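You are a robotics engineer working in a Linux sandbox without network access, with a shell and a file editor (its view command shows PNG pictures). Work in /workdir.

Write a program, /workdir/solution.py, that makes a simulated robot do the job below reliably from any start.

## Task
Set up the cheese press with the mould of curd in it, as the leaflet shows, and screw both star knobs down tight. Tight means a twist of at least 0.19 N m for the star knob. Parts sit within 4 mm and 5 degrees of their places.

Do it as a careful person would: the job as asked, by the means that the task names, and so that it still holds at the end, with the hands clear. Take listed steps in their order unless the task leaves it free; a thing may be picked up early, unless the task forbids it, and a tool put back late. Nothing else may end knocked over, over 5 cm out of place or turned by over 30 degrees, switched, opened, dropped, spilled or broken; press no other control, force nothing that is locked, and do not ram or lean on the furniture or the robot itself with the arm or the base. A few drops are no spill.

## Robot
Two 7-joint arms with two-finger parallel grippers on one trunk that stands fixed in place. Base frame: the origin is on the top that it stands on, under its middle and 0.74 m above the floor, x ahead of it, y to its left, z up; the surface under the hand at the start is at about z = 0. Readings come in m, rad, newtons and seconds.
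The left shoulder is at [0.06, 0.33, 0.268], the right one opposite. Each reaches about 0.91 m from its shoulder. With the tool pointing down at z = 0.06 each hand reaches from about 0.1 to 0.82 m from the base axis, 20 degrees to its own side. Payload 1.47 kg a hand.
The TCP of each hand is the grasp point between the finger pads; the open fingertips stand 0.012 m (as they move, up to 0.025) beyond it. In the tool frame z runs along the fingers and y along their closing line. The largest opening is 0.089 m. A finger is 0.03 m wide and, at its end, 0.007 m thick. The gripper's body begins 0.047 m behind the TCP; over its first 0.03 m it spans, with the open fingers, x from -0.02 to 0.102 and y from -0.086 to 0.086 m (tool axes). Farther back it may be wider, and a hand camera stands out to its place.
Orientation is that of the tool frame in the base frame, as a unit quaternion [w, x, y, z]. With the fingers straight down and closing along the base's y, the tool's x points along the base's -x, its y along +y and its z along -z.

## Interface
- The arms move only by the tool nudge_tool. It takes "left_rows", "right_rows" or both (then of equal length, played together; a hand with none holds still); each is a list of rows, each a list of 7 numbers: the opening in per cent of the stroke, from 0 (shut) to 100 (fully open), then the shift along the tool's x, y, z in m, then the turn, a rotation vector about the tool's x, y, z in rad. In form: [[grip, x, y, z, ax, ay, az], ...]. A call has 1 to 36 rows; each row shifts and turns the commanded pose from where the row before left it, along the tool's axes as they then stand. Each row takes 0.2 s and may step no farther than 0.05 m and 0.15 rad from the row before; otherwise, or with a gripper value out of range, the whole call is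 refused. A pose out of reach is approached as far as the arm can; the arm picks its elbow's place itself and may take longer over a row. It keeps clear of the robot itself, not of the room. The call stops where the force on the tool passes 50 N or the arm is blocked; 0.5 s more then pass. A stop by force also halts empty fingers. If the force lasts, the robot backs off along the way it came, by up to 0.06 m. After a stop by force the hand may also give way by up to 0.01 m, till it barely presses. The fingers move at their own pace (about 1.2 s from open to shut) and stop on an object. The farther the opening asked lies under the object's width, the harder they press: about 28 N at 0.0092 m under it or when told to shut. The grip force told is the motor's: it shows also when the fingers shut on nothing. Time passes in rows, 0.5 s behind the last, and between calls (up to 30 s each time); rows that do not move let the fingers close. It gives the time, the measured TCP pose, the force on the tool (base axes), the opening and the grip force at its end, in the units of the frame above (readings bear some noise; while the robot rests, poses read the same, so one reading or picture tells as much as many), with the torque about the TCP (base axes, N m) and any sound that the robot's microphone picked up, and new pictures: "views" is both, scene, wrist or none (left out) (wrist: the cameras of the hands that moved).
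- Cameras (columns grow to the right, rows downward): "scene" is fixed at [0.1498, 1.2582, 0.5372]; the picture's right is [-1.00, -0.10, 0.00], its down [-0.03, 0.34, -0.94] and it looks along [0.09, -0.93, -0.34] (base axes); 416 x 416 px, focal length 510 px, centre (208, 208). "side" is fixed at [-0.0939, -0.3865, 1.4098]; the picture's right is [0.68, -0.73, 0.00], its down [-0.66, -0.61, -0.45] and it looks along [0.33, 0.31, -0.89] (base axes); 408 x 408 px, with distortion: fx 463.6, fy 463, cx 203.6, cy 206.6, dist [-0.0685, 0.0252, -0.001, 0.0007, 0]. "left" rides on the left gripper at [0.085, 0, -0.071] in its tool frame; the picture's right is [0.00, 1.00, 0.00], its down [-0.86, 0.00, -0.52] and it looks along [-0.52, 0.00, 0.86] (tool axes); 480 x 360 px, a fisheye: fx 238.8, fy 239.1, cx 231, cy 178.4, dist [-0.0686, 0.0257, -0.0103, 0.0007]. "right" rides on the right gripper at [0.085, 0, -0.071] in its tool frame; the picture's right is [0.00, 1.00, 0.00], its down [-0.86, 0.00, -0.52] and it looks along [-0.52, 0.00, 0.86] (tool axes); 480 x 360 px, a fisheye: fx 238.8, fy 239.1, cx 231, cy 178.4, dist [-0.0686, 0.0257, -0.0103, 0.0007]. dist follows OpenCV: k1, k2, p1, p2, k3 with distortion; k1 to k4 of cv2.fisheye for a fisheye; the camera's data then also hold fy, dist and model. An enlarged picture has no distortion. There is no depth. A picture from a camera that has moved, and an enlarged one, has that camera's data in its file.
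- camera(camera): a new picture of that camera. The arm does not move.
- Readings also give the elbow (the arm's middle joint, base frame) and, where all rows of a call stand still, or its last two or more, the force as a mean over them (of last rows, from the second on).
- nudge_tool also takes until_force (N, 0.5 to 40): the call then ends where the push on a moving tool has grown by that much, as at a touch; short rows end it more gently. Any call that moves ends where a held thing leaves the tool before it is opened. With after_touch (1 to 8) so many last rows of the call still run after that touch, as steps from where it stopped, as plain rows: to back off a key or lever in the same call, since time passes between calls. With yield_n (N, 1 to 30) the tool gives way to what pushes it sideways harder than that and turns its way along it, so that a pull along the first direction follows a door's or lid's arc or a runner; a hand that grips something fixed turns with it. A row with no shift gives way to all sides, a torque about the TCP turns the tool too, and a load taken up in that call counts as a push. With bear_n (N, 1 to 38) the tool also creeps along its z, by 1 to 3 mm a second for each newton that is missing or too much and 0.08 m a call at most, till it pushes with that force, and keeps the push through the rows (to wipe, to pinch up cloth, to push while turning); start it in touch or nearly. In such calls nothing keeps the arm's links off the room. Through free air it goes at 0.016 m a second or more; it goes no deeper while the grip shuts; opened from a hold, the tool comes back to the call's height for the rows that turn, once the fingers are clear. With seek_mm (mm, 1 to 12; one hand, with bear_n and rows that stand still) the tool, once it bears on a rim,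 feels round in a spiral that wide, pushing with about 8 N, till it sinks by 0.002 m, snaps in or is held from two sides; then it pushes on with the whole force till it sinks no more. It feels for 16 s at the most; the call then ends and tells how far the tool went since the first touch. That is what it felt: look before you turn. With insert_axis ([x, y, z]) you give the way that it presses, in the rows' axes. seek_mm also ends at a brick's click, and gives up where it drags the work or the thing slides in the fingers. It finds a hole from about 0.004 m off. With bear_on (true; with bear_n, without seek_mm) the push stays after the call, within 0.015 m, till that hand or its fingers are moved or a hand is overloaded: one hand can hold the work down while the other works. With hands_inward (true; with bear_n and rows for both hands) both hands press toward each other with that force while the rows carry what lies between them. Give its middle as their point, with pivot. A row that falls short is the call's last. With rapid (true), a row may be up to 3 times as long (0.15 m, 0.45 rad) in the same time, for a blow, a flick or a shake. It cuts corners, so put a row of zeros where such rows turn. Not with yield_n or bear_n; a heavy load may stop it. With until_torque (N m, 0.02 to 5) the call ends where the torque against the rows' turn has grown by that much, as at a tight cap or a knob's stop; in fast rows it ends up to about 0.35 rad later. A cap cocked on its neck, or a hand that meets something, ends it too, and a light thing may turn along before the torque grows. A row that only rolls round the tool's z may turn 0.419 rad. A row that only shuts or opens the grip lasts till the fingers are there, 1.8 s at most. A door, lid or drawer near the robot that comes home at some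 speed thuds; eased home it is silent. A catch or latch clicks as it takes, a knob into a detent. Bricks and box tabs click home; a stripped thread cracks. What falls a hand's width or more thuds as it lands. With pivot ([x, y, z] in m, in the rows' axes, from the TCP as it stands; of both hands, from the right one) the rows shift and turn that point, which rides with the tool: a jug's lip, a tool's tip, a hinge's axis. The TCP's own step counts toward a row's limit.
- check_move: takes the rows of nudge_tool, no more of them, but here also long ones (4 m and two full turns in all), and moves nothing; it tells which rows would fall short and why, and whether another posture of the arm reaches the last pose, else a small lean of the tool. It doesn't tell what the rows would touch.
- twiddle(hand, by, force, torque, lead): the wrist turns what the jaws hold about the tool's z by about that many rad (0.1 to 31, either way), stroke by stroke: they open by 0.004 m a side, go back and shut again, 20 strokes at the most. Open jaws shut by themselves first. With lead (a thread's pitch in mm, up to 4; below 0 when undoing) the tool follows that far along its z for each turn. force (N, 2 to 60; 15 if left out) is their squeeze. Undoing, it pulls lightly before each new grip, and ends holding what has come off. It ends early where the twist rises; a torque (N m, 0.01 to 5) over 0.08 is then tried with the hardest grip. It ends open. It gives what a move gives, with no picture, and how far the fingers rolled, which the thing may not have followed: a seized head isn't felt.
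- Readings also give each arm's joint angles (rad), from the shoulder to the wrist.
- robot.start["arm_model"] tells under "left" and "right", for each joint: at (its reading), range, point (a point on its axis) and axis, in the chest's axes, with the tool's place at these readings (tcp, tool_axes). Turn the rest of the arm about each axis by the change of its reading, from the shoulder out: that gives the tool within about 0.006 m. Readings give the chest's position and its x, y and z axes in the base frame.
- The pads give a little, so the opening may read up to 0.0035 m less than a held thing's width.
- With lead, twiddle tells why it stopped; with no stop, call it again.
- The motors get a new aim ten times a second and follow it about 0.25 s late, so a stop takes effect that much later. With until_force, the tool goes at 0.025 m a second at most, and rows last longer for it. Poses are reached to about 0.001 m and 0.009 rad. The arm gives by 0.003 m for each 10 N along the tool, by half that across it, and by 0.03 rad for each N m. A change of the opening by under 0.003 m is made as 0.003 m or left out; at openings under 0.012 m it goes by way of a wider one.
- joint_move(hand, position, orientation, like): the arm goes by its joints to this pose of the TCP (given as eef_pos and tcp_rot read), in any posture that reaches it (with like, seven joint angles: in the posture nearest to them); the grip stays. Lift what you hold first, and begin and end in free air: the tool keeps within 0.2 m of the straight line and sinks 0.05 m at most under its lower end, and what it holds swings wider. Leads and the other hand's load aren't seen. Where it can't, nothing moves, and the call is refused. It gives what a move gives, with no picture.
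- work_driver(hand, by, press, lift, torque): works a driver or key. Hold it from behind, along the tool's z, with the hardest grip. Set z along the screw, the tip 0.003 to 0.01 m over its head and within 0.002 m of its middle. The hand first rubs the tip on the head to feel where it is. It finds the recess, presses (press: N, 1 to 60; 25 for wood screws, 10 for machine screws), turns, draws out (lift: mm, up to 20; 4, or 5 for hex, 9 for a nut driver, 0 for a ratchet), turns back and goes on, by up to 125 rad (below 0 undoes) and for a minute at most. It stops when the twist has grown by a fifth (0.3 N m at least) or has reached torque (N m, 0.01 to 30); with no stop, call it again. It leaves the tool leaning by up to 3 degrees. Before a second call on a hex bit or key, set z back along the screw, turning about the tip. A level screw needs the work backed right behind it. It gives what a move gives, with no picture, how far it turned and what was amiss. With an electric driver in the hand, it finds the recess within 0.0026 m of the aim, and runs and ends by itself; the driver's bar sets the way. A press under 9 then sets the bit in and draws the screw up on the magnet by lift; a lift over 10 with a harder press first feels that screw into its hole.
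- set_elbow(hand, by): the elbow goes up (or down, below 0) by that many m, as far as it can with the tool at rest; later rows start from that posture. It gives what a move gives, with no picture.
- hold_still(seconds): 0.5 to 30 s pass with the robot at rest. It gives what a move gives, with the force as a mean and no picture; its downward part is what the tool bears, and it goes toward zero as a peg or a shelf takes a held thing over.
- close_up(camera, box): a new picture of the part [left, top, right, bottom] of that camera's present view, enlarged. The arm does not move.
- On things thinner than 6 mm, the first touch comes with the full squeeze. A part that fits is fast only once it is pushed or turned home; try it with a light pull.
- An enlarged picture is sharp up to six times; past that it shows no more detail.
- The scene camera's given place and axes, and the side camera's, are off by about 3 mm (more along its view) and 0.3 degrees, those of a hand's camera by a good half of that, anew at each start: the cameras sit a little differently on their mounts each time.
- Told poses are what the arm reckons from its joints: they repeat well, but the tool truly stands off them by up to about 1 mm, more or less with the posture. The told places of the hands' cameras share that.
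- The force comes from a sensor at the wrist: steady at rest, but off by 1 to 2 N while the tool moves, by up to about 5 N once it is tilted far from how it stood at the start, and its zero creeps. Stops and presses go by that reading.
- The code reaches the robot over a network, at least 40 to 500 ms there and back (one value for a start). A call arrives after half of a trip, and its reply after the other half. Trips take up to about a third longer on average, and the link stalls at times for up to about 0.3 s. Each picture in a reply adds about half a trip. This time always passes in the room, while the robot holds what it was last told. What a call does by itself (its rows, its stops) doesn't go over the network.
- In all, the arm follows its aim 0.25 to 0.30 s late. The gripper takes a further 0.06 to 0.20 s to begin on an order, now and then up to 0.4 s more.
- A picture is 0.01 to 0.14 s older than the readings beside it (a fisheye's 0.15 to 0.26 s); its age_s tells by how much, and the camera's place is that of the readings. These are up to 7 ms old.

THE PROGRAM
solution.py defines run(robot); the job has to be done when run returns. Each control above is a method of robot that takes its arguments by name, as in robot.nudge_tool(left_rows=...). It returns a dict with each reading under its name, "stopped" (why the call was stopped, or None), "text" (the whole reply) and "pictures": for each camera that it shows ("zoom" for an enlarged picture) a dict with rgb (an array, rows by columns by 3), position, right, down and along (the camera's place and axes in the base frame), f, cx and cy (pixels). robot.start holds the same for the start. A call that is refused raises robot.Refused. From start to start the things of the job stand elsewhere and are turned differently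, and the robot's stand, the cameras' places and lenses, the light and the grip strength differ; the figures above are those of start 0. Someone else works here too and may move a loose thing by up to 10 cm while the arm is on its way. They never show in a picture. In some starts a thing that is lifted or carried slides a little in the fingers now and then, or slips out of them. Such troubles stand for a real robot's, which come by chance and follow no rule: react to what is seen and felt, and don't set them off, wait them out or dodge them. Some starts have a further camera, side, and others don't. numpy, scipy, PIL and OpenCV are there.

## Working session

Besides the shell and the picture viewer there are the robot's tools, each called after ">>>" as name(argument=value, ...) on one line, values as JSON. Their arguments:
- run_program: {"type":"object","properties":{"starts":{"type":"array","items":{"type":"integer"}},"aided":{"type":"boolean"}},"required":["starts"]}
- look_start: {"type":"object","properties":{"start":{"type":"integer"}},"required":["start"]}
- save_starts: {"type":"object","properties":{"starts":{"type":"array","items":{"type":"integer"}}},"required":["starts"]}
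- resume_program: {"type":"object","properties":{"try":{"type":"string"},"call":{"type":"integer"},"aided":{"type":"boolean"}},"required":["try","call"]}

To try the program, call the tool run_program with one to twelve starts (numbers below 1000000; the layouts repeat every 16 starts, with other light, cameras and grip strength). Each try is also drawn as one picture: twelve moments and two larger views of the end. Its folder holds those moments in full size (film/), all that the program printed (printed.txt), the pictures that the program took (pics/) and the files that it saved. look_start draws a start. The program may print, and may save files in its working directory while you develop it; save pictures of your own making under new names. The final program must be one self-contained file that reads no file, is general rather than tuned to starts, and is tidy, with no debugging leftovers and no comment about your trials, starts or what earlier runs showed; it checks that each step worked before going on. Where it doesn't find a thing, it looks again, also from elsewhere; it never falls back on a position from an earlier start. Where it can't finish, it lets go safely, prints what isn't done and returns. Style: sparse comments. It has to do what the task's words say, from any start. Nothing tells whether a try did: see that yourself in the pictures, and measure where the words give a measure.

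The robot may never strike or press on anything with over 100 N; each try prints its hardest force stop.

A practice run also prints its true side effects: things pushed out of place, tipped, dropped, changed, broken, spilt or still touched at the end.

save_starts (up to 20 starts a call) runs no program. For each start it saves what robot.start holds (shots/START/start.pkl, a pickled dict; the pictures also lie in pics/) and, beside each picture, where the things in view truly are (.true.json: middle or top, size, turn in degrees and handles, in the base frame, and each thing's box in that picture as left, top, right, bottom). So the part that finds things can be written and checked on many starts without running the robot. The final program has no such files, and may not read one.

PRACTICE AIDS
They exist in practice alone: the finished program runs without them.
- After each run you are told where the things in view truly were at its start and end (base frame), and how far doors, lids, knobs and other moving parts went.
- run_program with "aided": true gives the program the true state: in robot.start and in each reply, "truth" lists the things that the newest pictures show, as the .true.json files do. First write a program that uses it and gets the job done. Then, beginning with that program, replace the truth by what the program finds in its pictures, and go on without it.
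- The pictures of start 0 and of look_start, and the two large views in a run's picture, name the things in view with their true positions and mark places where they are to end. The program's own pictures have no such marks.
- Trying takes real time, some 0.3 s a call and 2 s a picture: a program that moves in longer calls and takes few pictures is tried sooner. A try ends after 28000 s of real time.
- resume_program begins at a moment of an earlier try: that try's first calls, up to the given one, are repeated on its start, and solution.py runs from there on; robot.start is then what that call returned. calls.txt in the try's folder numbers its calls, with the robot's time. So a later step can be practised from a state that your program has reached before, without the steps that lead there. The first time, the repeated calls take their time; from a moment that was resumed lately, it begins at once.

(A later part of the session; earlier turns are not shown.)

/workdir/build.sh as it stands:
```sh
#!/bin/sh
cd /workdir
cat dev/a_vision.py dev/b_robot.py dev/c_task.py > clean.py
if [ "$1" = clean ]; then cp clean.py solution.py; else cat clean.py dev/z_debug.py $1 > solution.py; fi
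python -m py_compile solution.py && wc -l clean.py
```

```bash
cd /workdir && sed -n 1,330p dev/c_task.py
```

```text
# ---------------------------------------------------------------- the job

@dataclass(eq=False)
class Seat:
    """A part's place: its foot at height z, on the part of the seat named by on."""
    kind: Kind
    on: "Seat"
    z: float
    post: int = None       # the post that it goes over, if on just one
    part: Part = None
    done: bool = False

    @property
    def mouth(self):
        """Height at which the part's foot first meets the press."""
        return POST_TOP if self.post is not None or self.kind is BAR else self.on.z + self.on.kind.height

    def place(self, base):
        return base @ pose((0 if self.post is None else (2 * self.post - 1) * POST_X, 0, self.z))


def grip(kind, yaw, lean=0.0, side=1):
    """Tool pose in a part's frame; the lowest corner of a leaning pad stays above its foot."""
    slope = abs(np.sin(lean))
    corner = max(kind.floor, kind.tips - PAD * slope)
    edge = min(PAD, (kind.tips + 0.002 - corner) / (slope + 1e-9))
    crossing = hanging(UP * (corner + edge * slope), yaw) @ pose((kind.offset[0], side * kind.offset[1], 0))
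    return crossing @ pose(axes=turn((0, lean, 0))) @ pose((np.sign(lean) * (PAD - edge), 0, -fingertip(kind.width)))


def grips(part):
    """All ways to take a part, each with a cost for the work that it leaves."""
    kind = part.kind
    yaws = np.arange(0, 2 * np.pi - 0.01, kind.period or (np.pi / 3 if kind is DISH else np.pi / 12))
    leans = np.radians((0, -10, -20, -30, -38) + (() if part.upright else (10, 20, 30, 38)))
    ways = [(10 * (lean != 0) + 8 * abs(lean), grip(kind, yaw, lean, side))
            for yaw in yaws for lean in leans for side in ((1, -1) if kind.offset[1] else (1,))]
    if not part.upright and kind in (PUSHER, SPRING, WASHER, KNOB):
        for lean in np.radians(np.arange(-170, 190, 15)):
            left = abs(wrap(lean - upright_lean(lean)))
            ways += [(18 + 8 * left - 300 * depth,
                      hanging(UP * kind.waist, yaw, lean) @ pose((0, 0, depth - fingertip(kind.width))))
                     for yaw in np.arange(12) * np.pi / 6 for depth in (0.004, 0.008, 0.012)]
    return ways


def upright_lean(lean):
    """The lean nearest to the given one at which the gripper stays off the table."""
    return np.clip(wrap(lean - LEANS.mean()) + LEANS.mean(), *LEANS)


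def wide(kind):
    """Opening with which a part is approached."""
    return kind.width + (0.012 if kind is DISH else 0.018)


def backed(frame, by):
    return frame @ pose((0, 0, -by))


def hover(grasp):
    """The pose on the way to a grasp at which the fingers are still clear of all loose parts."""
    return backed(grasp, np.clip(0.12 - grasp[2, 3], 0.05, 0.1))


class Job:
    def __init__(self, robot):
        self.robot, self.room = robot, Room()
        self.hands = [Hand(robot, name, self.room) for name in SIDE]
        self.base, self.posts = None, []
        self.last_seen = np.zeros(3)
        dish = Seat(DISH, Seat(BASE, None, 0.0), 0.03)
        mould = Seat(MOULD, dish, 0.034)
        follower = Seat(FOLLOWER, mould, 0.084)
        pusher = Seat(PUSHER, follower, 0.098)
        bar = Seat(BAR, pusher, 0.15)
        springs = [Seat(SPRING, bar, 0.168, post) for post in (0, 1)]
        washers = [Seat(WASHER, spring, 0.204, spring.post) for spring in springs]
        knobs = [Seat(KNOB, washer, 0.213, washer.post) for washer in washers]
        self.seats = [dish, mould, follower, pusher, bar, *springs, *washers, *knobs]

    def use(self, hand):
        for other in self.hands:
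            if other is not hand:
                other.park()
        return hand

    # -- finding things

    def missing(self):
        return [kind for kind, count in STOCK.items() if sum(p.kind is kind for p in self.room.parts) < count]

    def scan(self, hand, least=0.5):
        """Look for missing parts that stand on the table, from where the hand is."""
        view, guesses = hand.picture(), []
        for score, kind, guess in [c for kind in self.missing() for c in candidates(view, kind)]:
            if score > least and np.linalg.norm(guess[:2, 3] - view.eye[:2]) < 0.4 and self.room.vacant(guess[:2, 3], 0):
                guess, share = match(view, kind, guess, (0.02, 0.02, 0, 0, 0, min(0.1, kind.period)))
                guesses.append((score * share, kind, guess))
        for merit, kind, guess in sorted(guesses, key=lambda g: -g[0]):
            if merit > 0.6 * least and kind in self.missing() and self.room.vacant(guess[:2, 3], 0.008):
                found, share, close = hand.sight(kind, guess, 0.012, np.pi / 6 if kind is KNOB else 0.05)
                if share > 0.65 and close.shows(carry(found, UP * kind.height)):
                    if kind is DISH:
                        found = standing(found[:2, 3], 0, lug_bearing(close, found))
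                    self.room.parts.append(Part(kind, found))
                    if kind is BASE:
                        self.base, self.room.parts[-1].placed = self.room.parts[-1], True
                        self.posts = [Part(POST, found @ pose((x, 0, 0)), True) for x in (-POST_X, POST_X)]
                        self.room.parts += self.posts
        self.room.note(view)

    def tour(self, stations, first):
        """Bring each hand in turn to each of the stations that it can reach, and yield it there."""
        for hand in sorted(self.hands, key=lambda hand: hand is not first):
            for radius, azimuth in stations:
                self.use(hand).opening = STROKE
                poses = hand.route(hand.station(radius, SIDE[hand.name] * azimuth, 0.34))
                if poses:
                    hand.follow(poses)
                    yield hand

    def survey(self):
        for hand in self.hands:
            self.room.note(hand.view(hand.lens))
            hand.go(at_height(hand.aim, max(0.38, hand.aim[2, 3])), 0.04)
        for hand in self.hands:
            hand.unwind(hand.station(TUCKED, hand.azimuth(hand.aim), 0.38))
            self.room.note(hand.picture())
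        for hand in self.tour(STATIONS, self.hands[1]):
            self.scan(hand)
        for hand in self.tour(MORE_STATIONS, self.hands[0]) if self.missing() else ():
            self.scan(hand, 0.35)
            if not self.missing():
                break
        if self.missing():
            raise Trouble("not found: " + ", ".join(kind.name for kind in self.missing()))

    def look_at(self, point, hands, unlike=None):
        """Bring one of the hands to where it sees point, from another side than the eye unlike; returns it."""
        looks = []
        for hand in hands:
            for yaw in np.arange(12) * np.pi / 6:
                for back in (-0.05, 0.02, 0.09):
                    goal = hanging((*point[:2], 0.3), yaw) @ pose((back, 0, 0))
                    eye = (goal @ hand.camera)[:3, 3]
                    if hand.spare(goal) > 0.02 and View(hand.lens, goal @ hand.camera, hand.mount).shows(point):
                        sight = np.linspace(point, eye, 60)[4:]
                        hidden = sum((p.kind.depth(carry(np.linalg.inv(p.pose), sight)) < 0.004).any() for p in self.room.parts)
                        baseline = 0 if unlike is None else min(0.2, np.linalg.norm(eye - unlike))
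                        looks.append((self.room.crowding(hand.balls([goal], STROKE)) + 3 * hidden - 30 * baseline
                                      + 4 * apart(goal, hand.aim) + 0.3 * abs(hand.roll(goal)), hand, goal))
        for _, hand, goal in sorted(looks, key=lambda look: look[0])[:5]:
            self.use(hand).opening = STROKE
            poses = hand.route(goal)
            if poses:
                hand.follow(poses)
                return hand
        return None

    def strew(self, kind, places):
        """Poses in which a part may have come to rest at these places."""
        return np.concatenate([self.room.dropped(kind, tumbled(kind, some), below)
                               for some, below in ((places, 0.14), (places[::5], 9))])

    def probe(self, hand, seat):
        """Look for the seat's part in any pose, from where the hand is and then from another side."""
        kind, view = seat.kind, hand.picture()
        middles = view.eye + CHANCE.uniform(-0.35, 0.35, (150000, 3))
        middles[:, 2] = self.room.read(self.room.tops(0.14), middles) + min(kind.waist, 0.025)
        odds = view.shows(middles) * (1.001 - view.painted(middles, "table")) * (0.1 + view.painted(middles, kind.paint))
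        odds *= np.exp(-np.linalg.norm((middles - self.last_seen)[:, :2], axis=1) / 0.2) * (self.room.read(self.room.to_wall, middles) > -0.02)
        on_post = [raised(seat.place(self.base.pose), rise) for rise in np.arange(0, seat.mouth - seat.z + 0.001, 0.002)]
        seeds = np.concatenate([self.strew(kind, CHANCE.choice(middles, 16000, p=odds / odds.sum())), on_post])
        coarse = min(kind.extent, 0.04) / 5
        leads = []
        for frame in breed([view], kind, seeds, coarse, coarse / 3)[0]:
            middle = carry(frame, kind.middle)
            known = [carry(p.pose, kind.middle) for p in self.room.parts if p.kind is kind]
            rays = [(point - view.eye) / np.linalg.norm(point - view.eye) for point in [middle, *known, *(l[1] for l in leads)]]
            if len(leads) < 3 and all(np.linalg.norm(ray - rays[0]) > 2.5 * min(kind.extent, 0.03) for ray in rays[1:]):
                close = hand.close_up(kind, frame, 0.015, True)
                seeds = np.concatenate([self.strew(kind, middle + CHANCE.normal(0, coarse, (4000, 3))), [frame]])
                frames, merits = breed([close], kind, seeds, coarse, coarse / 5, 12)
                leads.append((merits[0], middle, close, frames))
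        for merit, _, close, frames in sorted(leads, key=lambda lead: -lead[0])[:2]:
            middle = carry(frames[0], kind.middle)
            if merit > 0.15 and self.look_at(middle, [hand], close.eye):
                views = [close, hand.close_up(kind, frames[0], 0.025, True)]
                ray = (middle - close.eye) * np.linspace(-0.1, 0.1, 21)[:, None]
                seeds = [pose(shift) @ frame for frame in frames for shift in ray]
                seeds = np.concatenate([self.strew(kind, middle + CHANCE.normal(0, coarse, (4000, 3))), seeds])
                frames, merits = breed(views, kind, seeds, coarse, 0.0005, 12)
                shares = [agreement(view, kind, frames[:1], 0, 1)[1][0] for view in views]
                if min(shares) > 0.4 and merits[0] > 0.25:
                    return frames[0]
        return None

    def hunt(self, seat):
        """Find a part that has been dropped or moved, however it lies."""
        def hands():
            yield self.look_at(self.last_seen, self.hands)
            yield self.look_at(carry(self.base.pose, UP * 0.1), self.hands)
            yield from self.tour(STATIONS + MORE_STATIONS, min(self.hands, key=lambda hand: apart(hand.aim, self.base.pose)))

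        kind = seat.kind
        found = next((f for f in (self.probe(hand, seat) for hand in hands() if hand) if f is not None), None)
        if found is None:
            raise Trouble(f"the {kind.name} is nowhere to be seen")
        if kind.reversible and found[2, 2] < 0:
            found = found @ about_middle(kind, turn([(np.pi, 0, 0)]), 0)[0]
        if found[2, 2] > np.cos(0.1):
            found = standing(carry(found, kind.middle), carry(found, kind.middle)[2] - kind.height / 2, part_yaw(found))
        elif not kind.period:
            found = found @ standing((0, 0), 0, bearing(-found[2]))
        for below in (0.14, 9):
            rest = self.room.dropped(kind, found[None], below)[0]
            found = rest if abs(rest[2, 3] - found[2, 3]) < 0.004 else found
        part, place = Part(kind, found), seat.place(self.base.pose)
        self.room.parts.append(part)
        if kind is not KNOB and part.upright and apart(found, place) < 0.004 and abs(found[2, 3] - seat.z) < 0.004:
            part.pose, part.placed, seat.part, seat.done = at_height(found, seat.z), True, part, True

    def calibrate(self, hand):
        """Find how the camera sits on the hand and where the press stands, from several views of a post's end."""
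        post = min(self.posts, key=lambda p: hand.radius(p.pose))
        self.use(hand).opening = 0.03
        rays, eyes, guess = [], [], post.pose
        for roll, back, height in CALIBRATION_VIEWS:
            goal = hanging(carry(post.pose, UP * (POST_TOP + height)), hand.azimuth(post.pose) + roll) @ pose((-back, 0, 0))
            poses = hand.route(goal) if hand.spare(goal) > 0 else None
            if poses:
                hand.follow(poses + [goal])
                found, share, view = hand.sight(POST, guess, 0.01)
                if share > 0.45:
                    guess = found
                    rays.append(view.local(carry(found, UP * POST_TOP)))
                    eyes.append(view.told)
        if len(rays) < 4:
            raise Trouble("the post is not seen from enough sides")

        def misses(x):
            mount, top = pose(x[:3], turn(x[3:6])), (*x[6:], POST_TOP)
            seen = np.array([carry(np.linalg.inv(eye @ mount), top) for eye in eyes])
            off = seen[:, :2] - np.array(rays)[:, :2] * (seen[:, 2] / np.array(rays)[:, 2])[:, None]
            return np.r_[off.ravel() / 0.00015, x[:3] / 0.003, x[3:6] / 0.006]

        x = least_squares(misses, np.r_[np.zeros(6), guess[:2, 3]], loss="soft_l1", x_scale=0.001).x
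        hand.mount, shift = pose(x[:3], turn(x[3:6])), pose((*x[6:] - post.pose[:2, 3], 0))
        for part in (self.base, *self.posts):
            part.pose = shift @ part.pose
        hand.base = self.base.pose

    # -- taking

    def grasps(self, hand, part):
        """Ways for a hand to take a part, as (cost, grip), the best first."""
        ways = []
        for work, way in grips(part):
            grasp = part.pose @ way
            spare = min(hand.spare(grasp), hand.spare(hover(grasp))) if grasp[2, 2] < -0.3 else -1
            if spare > 0:
                balls = hand.balls([backed(grasp, d) for d in (0, 0.02, 0.04, 0.07, 0.12)], wide(part.kind) + 0.004)
                crowding = self.room.crowding(balls, [part])
                if crowding < 50:
                    ways.append((work + crowding + 30 * max(0, 0.06 - spare) + 0.1 * abs(hand.roll(grasp)), way))
        return sorted(ways, key=lambda way: way[0])

    def reach_for(self, hand, part, ways):
        """Bring a hand over a part in the first of these ways that it can; returns that way, or None."""
        self.use(hand).opening = wide(part.kind)
        hand.lift_elbow()
        for _, way in ways[:8]:
            grasp = part.pose @ way
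            poses = hand.route(hover(grasp))
            if poses and hand.reaches(poses + [grasp]):
                hand.follow(poses)
                return way
        return None

    def take(self, hand, part, way):
        kind = part.kind
        self.last_seen = part.pose[:3, 3]
        self.room.parts.remove(part)
        if part.upright:
            found, share, view = hand.sight(kind, part.pose, 0.012, np.pi / 6 if kind is KNOB else 0.06)
            if share < 0.6:
                raise Trouble(f"the {kind.name} has moved")
            part.pose = found
            if kind is DISH:
                part.pose = found @ standing((0, 0), 0, wrap(lug_bearing(view, found) - part_yaw(found), np.pi / 3))
        grasp = part.pose @ way
        hand.settle(backed(grasp, 0.008 + (kind.height - kind.tips if part.upright else min(kind.extent, 0.03))))
        if hand.feel(grasp, 0.004):
            raise Trouble(f"the fingers meet something at the {kind.name}")

        hand.fingers(0 if kind.width < 0.012 else kind.width - 0.012)
        hand.load, hand.held = kind, np.linalg.inv(hand.tcp) @ part.pose
        hand.held[1, 3] = np.linalg.inv(way)[1, 3]
        hand.check_load()
        hand.go(raised(hand.aim, 0.015), 0.003)
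        hand.check_load()

    def set_down(self, hand, taker):
        """Stand the held part, as upright as can be, on a free spot from which taker can lift it straight."""
        kind, start = hand.load, hand.aim @ hand.held

        def standing_at(xy, yaw):
            goal = hanging((0, 0, 0), yaw, upright_lean(np.arctan2(hand.held[0, 2], -hand.held[2, 2])))
            return pose((*xy - carry(goal @ hand.held, kind.middle)[:2], hand.hang(goal))) @ goal

        spots = []
        for xy in grid((0.15, -0.6), (0.6, 0.6), 0.03)[..., :2].reshape(-1, 2):
            spot = standing(xy)
            if 0.26 < taker.radius(spot) < 0.52 and self.room.vacant(xy, kind.extent + 0.035):
                for roll in (hand.roll(hand.aim), 0, -1.2, 1.2):
                    goal = standing_at(xy, hand.azimuth(spot) + roll)
                    if min(hand.spare(goal), hand.spare(hover(goal))) > 0.04:
                        detour = 3 * apart(spot, start) + 0.3 * abs(roll - hand.roll(hand.aim)) + 2 * abs(roll) * (tilt(goal) > 0.7)
                        spots.append((self.room.crowding(hand.balls([goal, hover(goal)])) + detour, xy, tool_yaw(goal)))
        for _, xy, yaw in sorted(spots, key=lambda s: s[0])[:12]:
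            goal = standing_at(xy, yaw)
            poses = hand.route(raised(goal, 0.04))
            if poses and hand.reaches(poses + [goal, hover(goal)]):
                break
        else:
            raise Trouble(f"there is no room to set the {kind.name} down")
        hand.follow(poses)
```

```bash
cd /workdir && sed -n 330,700p dev/c_task.py; cat dev/z_debug.py
```

```text
        hand.follow(poses)
        if (goal @ hand.held)[2, 2] > 0.8:
            self.inspect(hand)
        goal = standing_at(xy, yaw)
        hand.settle(raised(goal, 0.008))
        hand.feel(raised(goal, -0.006), 0.001, 3.0)
        left = hand.tcp @ hand.held
        hand.let_go()
        self.last_seen = left[:3, 3]
        hand.go(backed(hand.aim, 0.06), 0.008)
        if left[2, 2] > 0.9:
            self.room.parts.append(Part(kind, standing(xy, 0, part_yaw(left))))

    def fetch(self, seat):
        """Returns a hand that holds the seat's part upright and can bring it there; None if it is there already."""
        place = seat.place(self.base.pose)
        able = [hand for hand in self.hands if hand.radius(place) < 0.6]

        def cost(plan):
            hand, part, ways = plan
            return (ways[0][0] + 12 * (hand not in able) + 20 * (hand.radius(part.pose) > 0.62)
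                    + 3 * hand.radius(place) + 3 * hand.radius(part.pose))

        for _ in range(5):
            while seat.kind in self.missing():
                self.hunt(seat)
            if seat.done:
                return None
            plans = [(hand, part, self.grasps(hand, part)) for hand in self.hands
                     for part in self.room.parts if part.kind is seat.kind and not part.placed]
            for hand, part, ways in sorted((plan for plan in plans if plan[2]), key=cost):
                if hand.base is None:
                    self.calibrate(hand)
                way = self.reach_for(hand, part, ways)
                if way is not None:
                    break
            else:
                raise Trouble(f"the {seat.kind.name} is out of reach")
            self.take(hand, part, way)
            if way[2, 2] < -0.9999 and (part.upright or seat.kind in (DISH, MOULD, FOLLOWER, BAR)) and hand in able:
                return hand
            self.set_down(hand, hand if hand in able else able[0])
        raise Trouble(f"the {seat.kind.name} cannot be taken upright")

    # -- placing

    def inspect(self, hand):
        """Measure how the part lies in the fingers: it may have slid or swung between the pads."""
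        hand.check_load()
        kind = hand.load
        view = hand.close_up(kind, raised(hand.tcp @ hand.held, -0.004), 0.01)
        tool = view.told @ np.linalg.inv(hand.camera)
        sag, spin = 0.03 * bool(kind.offset[1]), 0.015 * any(kind.half)
        found, share = match(view, kind, tool @ hand.held, (0.001, 0.001, 0.001, sag, 0.02, spin), tool)
        for drop in (0.0, 0.008, 0.016, 0.024):
            guess = raised(tool @ hand.held, -drop)
            slid, better = match(view, kind, guess, (0.005, 0.001, 0.005, sag, 0.15, spin), tool)
            if better > share + 0.08:
                found, share = slid, better
        if share > 0.35:
            hand.held = np.linalg.inv(tool) @ found
        return share > 0.35

    def approach(self, hand, seat):
        """Choose the held part's turn, bring it near the press, and return its pose in place."""
        kind, place = seat.kind, seat.place(hand.base)
        posts = self.posts if kind is BAR else [] if seat.post is None else [self.posts[seat.post]]
        turned = -tool_yaw(np.linalg.inv(hand.held))

        def target(yaw):
            return standing(place[:2, 3], seat.z, yaw + turned)

        def vantages(yaw):
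            if not posts:
                return [hand.bringing(at_height(target(yaw), seat.mouth + 0.02))]
            aside = pose((-0.06, 0.055 * (kind is BAR), 0))
            return [hanging((*post.pose[:2, 3], POST_TOP + 0.028 + hand.held[2, 3]), yaw) @ aside for post in posts]

        def cost(yaw):
            goal, looks = hand.bringing(target(yaw)), vantages(yaw)
            spare = min(hand.spare(p) for p in [goal, at_height(goal, looks[0][2, 3]), *looks])
            stack = [p for p in self.room.parts if p.placed and (p.kind is not POST or p in posts)]
            crowding = self.room.crowding(hand.balls([goal, raised(goal, 0.04), raised(goal, 0.08), *looks]), stack)
            start = 2.4 if kind is KNOB else 0
            return (crowding + 100 * (spare < 0) + 30 * max(0, 0.06 - spare) + 0.3 * abs(hand.roll(goal) - start)
                    - 10 * self.base.distance(looks[0][:3, 3]))

        yaw = min(part_yaw(place) + np.arange(0, 2 * np.pi - 0.01, np.pi if any(kind.offset) else np.pi / 12), key=cost)
        for vantage, post in zip(vantages(yaw), posts or [None]):
            hand.travel(vantage, 0 if post else 0.1)
            if post:
                found, share, _ = hand.sight(POST, post.pose, 0.006)
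                if share < 0.5:
                    raise Trouble("the post is not seen in its place")
                post.pose = found
        if not self.inspect(hand):
            raise Trouble(f"the {kind.name} is not seen in the fingers")
        place = target(yaw)
        if posts:
            across = bearing(posts[-1].pose[:, 3] - posts[0].pose[:, 3])
            swing = wrap(across - part_yaw(place), np.pi) if kind is BAR else 0
            place = standing(np.mean([post.pose[:2, 3] for post in posts], 0), seat.z, part_yaw(place) + swing)
        return place

    def insert(self, hand, seat, place):
        """Lower the held part into its place; where it catches on a rim, lift it and try beside that spot."""
        hand.go(at_height(hand.bringing(place), hand.aim[2, 3]))
        hand.settle(hand.bringing(at_height(place, seat.mouth + 0.003)))
        aim, rim = place, np.inf
        while True:
            if hand.feel(hand.bringing(raised(aim, -0.001)), 0.001) and hand.foot > seat.z + 0.002:
                self.inspect(hand)
            foot = hand.foot
            if foot < seat.z + 0.002:
                return aim
            if foot < rim - 0.003:
                rim, others = foot, [pose((*shift, 0)) @ aim for shift in SHIFTS]
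            if not others:
                raise Trouble(f"the {seat.kind.name} does not go into its place")
            hand.go(raised(hand.aim, 0.005), 0.003)
            aim = others.pop(0)
            hand.go(hand.bringing(at_height(aim, foot + 0.002)))

    def fit(self, hand, seat):
        kind = seat.kind
        place = (self.start_thread if kind is KNOB else self.insert)(hand, seat, self.approach(hand, seat))
        part, self.last_seen = Part(kind, place, True), place[:3, 3]
        hand.let_go()
        if kind is not KNOB:
            hand.go(backed(hand.aim, 0.07), 0.008)
            found, share, _ = hand.sight(kind, place, 0.006, 0.03)
            if share < 0.5 or apart(found, place) > 0.004:
                raise Trouble(f"the {kind.name} is not seen in its place")
        self.room.parts.append(part)
        seat.part, seat.done = part, kind is not KNOB

    # -- screwing

    def start_thread(self, hand, seat, place):
        """Set the knob on its post, turn it on, and try with a light pull that the thread has taken."""
        hand.go(at_height(hand.bringing(place), hand.aim[2, 3]))
        for shift in SHIFTS[:5]:
            aim = pose((*shift, 0)) @ place
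            hand.settle(hand.bringing(at_height(aim, POST_TOP + 0.003)))
            if not hand.feel(hand.bringing(at_height(aim, POST_TOP - 0.004)), 0.001, 3.0):
                raise Trouble("the knob does not meet its post")
            hand.held = np.linalg.inv(hand.tcp) @ at_height(hand.tcp @ hand.held, POST_TOP)
            start = hand.roll(hand.aim)
            hand.twist(min(5.0, start + 2.5), 0.14, bear_n=3, until_torque=0.15)
            threaded = hand.tcp
            if hand.feel(raised(hand.aim, 0.005), 0.0007, 3.0):
                hand.play([threaded] * 2)
                return standing(place[:2, 3], (threaded @ hand.held)[2, 3], part_yaw(threaded @ hand.held))
            hand.go(raised(hand.aim, 0.01))
            hand.twist(hand.roll(hand.aim) - start, 0.3)
            self.inspect(hand)
        raise Trouble("the knob's thread does not take")

    def over(self, hand, knob):
        """The grasp of a threaded knob from which a stroke begins."""
        grasps = [knob.pose @ grip(KNOB, yaw) for yaw in np.arange(6) * KNOB.period]
        return min(grasps, key=lambda grasp: abs(hand.roll(grasp) - SWEEP / 2))

    def return_to(self, knob):
        """Bring a hand's open fingers round a threaded knob; returns that hand."""
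        hand = self.use(min(self.hands, key=lambda hand: hand.radius(knob.pose) + (hand.base is None)))
        hand.opening = wide(KNOB)
        hand.travel(raised(self.over(hand, knob), 0.06))
        found, share, _ = hand.sight(KNOB, knob.pose, 0.004, np.pi / 6)
        if share < 0.4:
            raise Trouble("the knob is not seen on its post")
        knob.pose = standing(knob.pose[:2, 3], knob.pose[2, 3], part_yaw(found))
        hand.settle(raised(self.over(hand, knob), 0.03))
        if hand.feel(self.over(hand, knob), 0.004):
            raise Trouble("the fingers meet something at the knob")
        return hand

    def tighten(self, hand, zero):
        """Turn on in small steps, reading the twist at rest; returns whether the knob is tight."""
        for _ in range(16):
            hand.twist(0.035, 0.04)
            if hand.read("torque")[2] - zero > TIGHT:
                return True
        return False

    def screw(self, hand, seat):
        """Turn a threaded knob down, stroke by stroke, till it is tight."""
        knob = seat.part
        for _ in range(14):
            hand.opening = wide(KNOB)
            hand.play([hand.aim])
            hand.twist(hand.roll(hand.aim) - hand.roll(self.over(hand, knob)), 0.41)
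            hand.go(raised(self.over(hand, knob), -PITCH / 3))
            zero, start = hand.read("torque")[2], hand.roll(hand.tcp)
            hand.fingers(KNOB.width - 0.012)
            if not hand.holds(KNOB):
                raise Trouble("the knob is not properly in the fingers")
            seat.done = bool(hand.twist(SWEEP, 0.3, until_torque=0.12)) and self.tighten(hand, zero)
            turned = start - hand.roll(hand.tcp)
            knob.pose = knob.pose @ standing((0, 0), -PITCH * turned / (2 * np.pi), -turned)
            if seat.done:
                hand.fingers(wide(KNOB))
                hand.go(backed(hand.aim, 0.07), 0.008)
                return
        raise Trouble("the knob does not come tight")

    # -- the whole

    def recover(self):
        """Empty the hands and lift them clear."""
        for hand in self.hands:
            hand.play([hand.aim])
            if hand.load and not hand.holds():
                self.last_seen = at_height(hand.aim @ hand.held, 0.02)[:3, 3]
                hand.let_go()
            elif not hand.load and hand.read("grasp_force") > 5:
                hand.fingers(hand.read("grip_width") + 0.012)
            over_press = self.base and self.base.distance(hand.aim[:3, 3]) < 0.03
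            rise = (0.24 if over_press else 0.06) - hand.aim[2, 3] + (hand.hang(hand.aim) if hand.load else 0.03)
            if rise > 0:
                hand.play(line(hand.aim, raised(hand.aim, rise), 0.004, 0.1), until_force=15)
            if hand.load:
                hand.check_load()
                self.set_down(hand, hand)

    def persist(self, step, *arguments):
        """Try a step; after each mishap tidy up and try it again."""
        for attempt in range(ATTEMPTS):
            try:
                if attempt:
                    self.recover()
                return step(*arguments)
            except (Trouble, self.robot.Refused) as trouble:
                print("Mishap:", trouble)
        raise Trouble("too many mishaps")

    def complete(self, seat):
        hand = None if seat.part else self.fetch(seat)
        if hand:
            self.fit(hand, seat)
        if not seat.done:
            self.screw(hand or self.return_to(seat.part), seat)

    def withdraw(self):
        self.recover()
        for hand in self.hands:
            hand.park()

    def run(self):
        try:
            self.persist(self.survey)
            for seat in self.seats:
                self.persist(self.complete, seat)
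            print("The press is set up and both knobs are tight.")
        except Trouble:
            print("Not done:", ", ".join(seat.kind.name for seat in self.seats if not seat.done))
        try:
            self.persist(self.withdraw)
        except Trouble:
            print("The hands could not be drawn in.")


def run(robot):
    Job(robot).run()


# ================= DEV ONLY
import pickle, time, traceback, functools
np.set_printoptions(precision=4, suppress=True, linewidth=200)
_n = [0]; _T = [0.0]; _calls = [0]; _quiet = [0]
def log(*a): print(f"[{_calls[0]} {_T[0]:.0f}s]", *a)
def _p(f): return np.r_[f[:3, 3] * 1000, np.degrees(part_yaw(f)), np.degrees(tilt(f))].round(2)
_match = match
def match(view, kind, guess, spans, tool=None):
    f, s = _match(view, kind, guess, spans, tool)
    if view.picture.get("model") != "fisheye" and not (tool is not None and spans[0] > 0.002 and s < 0.5):
        _n[0] += 1
        img = np.ascontiguousarray(view.picture["rgb"]).copy()
        o = kind.outline(carry(np.linalg.inv(f), view.eye))
        for u in view.pixels(carry(f, o[:, :3])):
            if np.abs(u).max() < 2000: cv2.circle(img, (int(u[0] * 16), int(u[1] * 16)), 12, (0, 255, 0), -1, cv2.LINE_AA, 4)
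        cv2.putText(img, f"{_n[0]} c{_calls[0]} {kind.name} {s:.2f}", (4, 20), 0, 0.6, (255, 255, 0), 2)
        cv2.imwrite(f"ov_{_n[0]:03d}.jpg", img[..., ::-1])
        _M.append(dict(n=_n[0], call=_calls[0], kind=kind.name, guess=guess, spans=spans, tool=tool, told=view.told, frame=view.frame, found=f, share=s))
        log("match", _n[0], kind.name, f"{s:.2f}", _p(f), "d", ((f - guess)[:3, 3] * 1000 @ (np.eye(3) if tool is None else tool[:3, :3])).round(2))
    return f, s
_M = []
class _Spy:
    def __init__(s, r): s._r = r; s.start = r.start; s.Refused = r.Refused
    def __getattr__(s, k):
        def f(**a):
            _calls[0] += 1
            r = getattr(s._r, k)(**a)
            _T[0] = r.get("t", _T[0])
            if r.get("stopped"): "by as much as was asked" in r["stopped"] or log("STOP", k, r["stopped"])
            if k == "check_move" and "every row" not in r["text"]: log("check:", r["text"][:260])
            if k in ("twiddle",) or "sound" in r.get("text", "") or "heard" in r.get("text", ""): log("TEXT", r["text"][:700].replace("\n", " | "))
            return r
        return f
def _trace(cls, name, after):
    g = getattr(cls, name)
    @functools.wraps(g)
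    def f(self, *a, **k):
        r = g(self, *a, **k); after(self, r, *a, **k); return r
    setattr(cls, name, f)
def _err(h): return f"err {((h.tcp - h.aim)[:3, 3] * 1000).round(1)} rot {(rotvec(h.tcp[:3, :3] @ h.aim[:3, :3].T) * 1000).round(0)} F {np.array(h.read('wrist_force'))} w {h.read('grip_width')} gf {h.read('grasp_force')}"
_trace(Hand, "settle", lambda h, r, g: log("settle", _err(h)))
_trace(Hand, "feel", lambda h, r, *a: log("feel", r, "foot", _p(h.tcp @ h.held) if h.load else _p(h.tcp), _err(h)))
_trace(Hand, "fingers", lambda h, r, o: log("fingers", round(o, 4), _err(h)))
_g = Hand.lift_elbow
def _le(h):
    a, c = np.array(h.read("joint angles")), _calls[0]; _g(h)
    if c != _calls[0]: log("elbow", a, np.array(h.read("joint angles")), _err(h))
Hand.lift_elbow = _le
_trace(Hand, "unwind", lambda h, r, g: log("unwind", h.name, np.array(h.read("joint angles"))))
_trace(Job, "scan", lambda j, r, h, *a: log("scan", h.name, _p(h.tcp), "missing", [k.name for k in j.missing()]))
_trace(Job, "calibrate", lambda j, r, h: log("mount", h.name, h.mount[:3, 3] * 1000, rotvec(h.mount[:3, :3]) * 1000))
_trace(Job, "take", lambda j, r, h, p, w: log("TOOK", h.name, p.kind.name, "lean", round(np.degrees(np.arctan2(h.held[0, 2], -h.held[2, 2]))), "held", h.held[:3, 3] * 1000, "q", np.array(h.read("joint angles"))))
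_trace(Job, "inspect", lambda j, r, h: log("held", r, h.held[:3, 3] * 1000, "axis", h.held[:3, 2], _err(h)))
_trace(Job, "fit", lambda j, r, h, s: log("=== FITTED", s.kind.name, _p(s.part.pose), "rel base", (np.linalg.inv(j.base.pose) @ s.part.pose)[:3, 3] * 1000))
_trace(Job, "tighten", lambda j, r, h, z: log("TIGHT", r, h.read("torque"), z))
_trace(Job, "hunt", lambda j, r, s: log("HUNTED", s.kind.name, _p(j.room.parts[-1].pose), "axis", j.room.parts[-1].pose[:3, 2], "seated", s.done))
_trace(Job, "set_down", lambda j, r, h, t: log("SET DOWN", _p(h.tcp), np.array(h.read("joint angles"))))
_trace(Hand, "route", lambda h, r, g: log("route", h.name, h.load and h.load.name, "to", _p(g), r and (len(r), [int(p[2, 3] * 1000) for p in r[::max(1, len(r) // 8)]])) if h.load or not r else None)
def _draw(view, kind, f, text, colour=(0, 255, 0)):
    img = np.ascontiguousarray(view.picture["rgb"]).copy()
    for g in f:
        e, s = kind.contours(carry(np.linalg.inv(g), view.eye[None]), 1)
        for u in view.pixels(carry(g, e[0][s[0], :3])):
            if np.abs(u).max() < 2000: cv2.circle(img, (int(u[0] * 16), int(u[1] * 16)), 10, colour, -1, cv2.LINE_AA, 4)
    cv2.putText(img, text, (4, 20), 0, 0.55, (255, 255, 0), 2)
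    return img[..., ::-1]
_breed = breed
_B = []
def breed(views, kind, *a, **k):
    t = time.time(); f, m = _breed(views, kind, *a, **k); _n[0] += 1
    sh = [round(float(agreement(v, kind, f[:1], 0, 1)[1][0]), 2) for v in views]
    cv2.imwrite(f"ov_{_n[0]:03d}.jpg", np.hstack([cv2.resize(_draw(v, kind, f[:1], f"{_n[0]} c{_calls[0]} {m[0]:.2f} {sh}"), None, fx=360 / v.rgb.shape[0], fy=360 / v.rgb.shape[0]) for v in views]))
    log("breed", _n[0], kind.name, len(views), m[:4].round(2), sh, _p(f[0]), "axis", f[0][:3, 2].round(2), f"{time.time() - t:.1f}s")
    _B.append(dict(n=_n[0], kind=kind.name, views=[(v.picture, v.told, v.frame) for v in views], found=f[0]))
    return f, m
_STATE = None
def _state(j):
    P = j.room.parts
    return dict(call=_calls[0], bare=np.packbits(j.room.bare), parts=[(p.kind.name, p.pose, p.placed) for p in P], seats=[P.index(s.part) if s.part in P else None for s in j.seats], last_seen=j.last_seen,
              posts=[P.index(p) for p in [j.base, *j.posts]], hands=[dict(mount=h.mount, camera=h.camera, base=h.base, aim=h.aim, opening=h.opening, held=h.held, load=h.load and h.load.name) for h in j.hands])
def _save(j): pickle.dump(_state(j), open(f"state_{_calls[0]}.pkl", "wb"))
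def _restore(j, st):
    K = {k.name: k for k in [*STOCK, POST]}; _calls[0] = st["call"] + 3
    j.room.bare = np.unpackbits(st["bare"])[:j.room.bare.size].reshape(j.room.bare.shape) > 0
    P = j.room.parts = [Part(K[n], p, pl) for n, p, pl in st["parts"]]
    for s, i in zip(j.seats, st["seats"]): s.part = None if i is None else P[i]; s.done = i is not None
    j.base, *j.posts = [P[i] for i in st["posts"]]; j.last_seen = st["last_seen"]
    for h, d in zip(j.hands, st["hands"]): h.__dict__.update(d); h.load = d["load"] and K[d["load"]]
    j.room.note(j.hands[0].view(j.hands[0].lens)); j.survey = lambda: None
for _name in ("complete", "survey", "fetch", "recover", "hunt"): _trace(Job, _name, lambda j, r, *a: _save(j))
_init = Trouble.__init__
def _ti(self, *a): log("TROUBLE", *a); _init(self, *a)
Trouble.__init__ = _ti
def run(robot):
    spy = _Spy(robot)
    if any(n not in robot.start.get("pictures", {}) or "arm_model" not in robot.start for n in SIDE):
        spy.start = dict(robot.hold_still(seconds=0.5)); spy.start["pictures"] = {n: robot.camera(camera=n)["pictures"][n] for n in SIDE}
    job = Job(spy)
    if _STATE: _restore(job, _STATE)
    import sys, io
    out, sys.stdout = sys.stdout, open("log.txt", "w", buffering=1)
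    try: job.run()
    except Exception: traceback.print_exc(file=sys.stdout)
    log("end"); sys.stdout = out
    for l in open("log.txt"):
        if "TROUBLE" in l or "Error" in l or "HUNTED" in l or l.startswith(("Not done", "The ")): print(l.strip()[:130])
    pickle.dump(_M, open("matches.pkl", "wb")); pickle.dump(_B, open("breeds.pkl", "wb"))
    r = job.room
    if r.to_wall is not None:
        img = np.dstack([(r.to_leaflet < 0) * 255, r.bare * 160, (r.to_wall < 0) * 255]).astype(np.uint8)
        cv2.imwrite("room.png", img.transpose(1, 0, 2)[::-1, ::-1])
```

```bash
cd /workdir && ./build.sh && cat mkres.py && ls runs | tail -8
```

```text
1468 clean.py
import sys,base64,zlib,subprocess
run,call=sys.argv[1:3]
b=base64.b64encode(zlib.compress(open(f'/workdir/runs/{run}/state_{call}.pkl','rb').read())).decode()
open('/workdir/dev/_res.py','w').write(f"import base64, zlib\n_STATE = pickle.loads(zlib.decompress(base64.b64decode('{b}')))\n"+''.join(open(f).read() for f in sys.argv[3:]))
subprocess.run(['/workdir/build.sh','dev/_res.py'])
021_start3
022_start3
023_start3
024_start3
025_start3
026_start100
026_start101
026_start102
```

>>> run_program(starts=[101,102])

```text
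start 101: the program ran to its end; ended at 761 s after 475 calls; force stops 0; side effects: none; picture: runs/027_start101/film.png
truly, at the start (base frame, m): press base middle [0.357, 0.042, 0.111], turned -84.0 degrees; whey dish middle [0.379, 0.269, 0.012], turned -105.0 degrees; curd mould middle [0.459, -0.242, 0.037], turned -113.0 degrees; follower disc middle [0.292, 0.44, 0.019], turned 164.0 degrees; pusher block middle [0.261, -0.367, 0.032], turned 51.0 degrees; press bar middle [0.207, 0.04, 0.009], turned -91.0 degrees; press spring middle [0.167, 0.19, 0.018], turned 93.0 degrees; thrust washer middle [0.142, -0.054, 0.005], turned -11.0 degrees; press spring middle [0.083, 0.178, 0.018], turned -125.0 degrees; thrust washer middle [0.342, -0.147, 0.005], turned 31.0 degrees; star knob middle [0.351, -0.366, 0.014], turned -48.0 degrees; star knob middle [0.524, -0.015, 0.014], turned 75.0 degrees; leaflet middle [0.635, 0.302, 0.133], turned -88.0 degrees
truly, at the end (base frame, m): press base middle [0.357, 0.042, 0.111], turned -84.0 degrees; whey dish middle [0.358, 0.041, 0.042], turned 155.0 degrees; curd mould middle [0.358, 0.042, 0.071], turned -34.0 degrees; follower disc middle [0.358, 0.042, 0.103], turned 103.0 degrees; pusher block middle [0.357, 0.042, 0.129], turned 117.0 degrees; press bar middle [0.358, 0.042, 0.159], turned 96.0 degrees; press spring middle [0.366, -0.046, 0.186], turned -137.0 degrees; thrust washer middle [0.367, -0.045, 0.208], turned -19.0 degrees; press spring middle [0.347, 0.129, 0.186], turned -106.0 degrees; thrust washer middle [0.328, -0.16, 0.005], turned 31.0 degrees; star knob middle [0.351, -0.366, 0.014], turned -48.0 degrees; star knob middle [0.524, -0.015, 0.014], turned 75.0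 degrees
[147 209s] TROUBLE the left hand stopped: stopped in row 3 (left hand): the held thing left the tool; the commanded pose is now th
[158 221s] HUNTED follower disc [292.57 441.78   0.    68.07   0.  ] axis [0. 0. 1.] seated False
[348 580s] TROUBLE the right hand stopped: stopped in row 4 (right hand): the held thing left the tool; the commanded pose is now 
[359 593s] HUNTED thrust washer [ 340.21 -147.98    3.83   35.51   14.85] axis [0.2086 0.1489 0.9666] seated False
[366 604s] TROUBLE the fingers meet something at the thrust washer
[390 634s] HUNTED thrust washer [ 342.01 -146.93    0.   -176.35    0.  ] axis [0. 0. 1.] seated False
[404 654s] TROUBLE the right hand stopped: stopped in row 5 (right hand): the held thing left the tool; the commanded pose is now 
[416 668s] HUNTED thrust washer [ 340.47 -147.52    3.24   41.08   12.54] axis [0.1636 0.1426 0.9762] seated False
[426 684s] TROUBLE the thrust washer is not properly in the fingers
[439 702s] HUNTED thrust washer [ 335.07 -152.48    3.6    31.68   13.97] axis [0.2054 0.1268 0.9704] seated False
[446 714s] TROUBLE the thrust washer is not properly in the fingers
[459 733s] HUNTED thrust washer [ 330.4  -156.51    3.45   33.07   13.36] axis [0.1937 0.1261 0.9729] seated False
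[468 748s] TROUBLE the thrust washer is not properly in the fingers
[468 748s] TROUBLE too many mishaps
Not done: thrust washer, star knob, star knob

start 102: the program ran to its end; ended at 1282 s after 835 calls; force stops 0; side effects: none; picture: runs/027_start102/film.png
truly, at the start (base frame, m): press base middle [0.38, -0.142, 0.111], turned -166.0 degrees; whey dish middle [0.338, 0.123, 0.012], turned -19.0 degrees; curd mould middle [0.343, -0.448, 0.037], turned -143.0 degrees; follower disc middle [0.118, 0.202, 0.019], turned 56.0 degrees; pusher block middle [0.216, -0.457, 0.032], turned -138.0 degrees; press bar middle [0.176, -0.116, 0.009], turned -95.0 degrees; press spring middle [0.22, 0.324, 0.018], turned 14.0 degrees; thrust washer middle [-0.011, -0.256, 0.005], turned -108.0 degrees; press spring middle [0.189, 0.078, 0.018], turned 5.0 degrees; thrust washer middle [0.244, -0.316, 0.005], turned 90.0 degrees; star knob middle [0.097, -0.209, 0.014], turned -115.0 degrees; star knob middle [0.102, -0.134, 0.014], turned -148.0 degrees; leaflet middle [0.551, 0.205, 0.133], turned -91.0 degrees
truly, at the end (base frame, m): press base middle [0.38, -0.142, 0.111], turned -166.0 degrees; whey dish middle [0.382, -0.142, 0.042], turned -48.0 degrees; curd mould middle [0.381, -0.142, 0.071], turned -115.0 degrees; follower disc middle [0.382, -0.142, 0.103], turned 49.0 degrees; pusher block middle [0.382, -0.143, 0.129], turned -35.0 degrees; press bar middle [0.381, -0.142, 0.159], turned -166.0 degrees; press spring middle [0.151, 0.179, 0.018], turned -35.0 degrees; thrust washer middle [-0.011, -0.256, 0.005], turned -108.0 degrees; press spring middle [0.295, -0.163, 0.186], turned -39.0 degrees; thrust washer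 middle [0.244, -0.316, 0.005], turned 90.0 degrees; star knob middle [0.097, -0.209, 0.014], turned -115.0 degrees; star knob middle [0.102, -0.134, 0.014], turned -148.0 degrees
[374 620s] TROUBLE the press spring cannot be taken upright
[463 746s] TROUBLE the press spring cannot be taken upright
[551 872s] TROUBLE the press spring cannot be taken upright
[640 999s] TROUBLE the press spring cannot be taken upright
[738 1139s] TROUBLE the press spring cannot be taken upright
[829 1271s] TROUBLE the press spring cannot be taken upright
[829 1271s] TROUBLE too many mishaps
Not done: press spring, thrust washer, thrust washer, star knob, star knob
```

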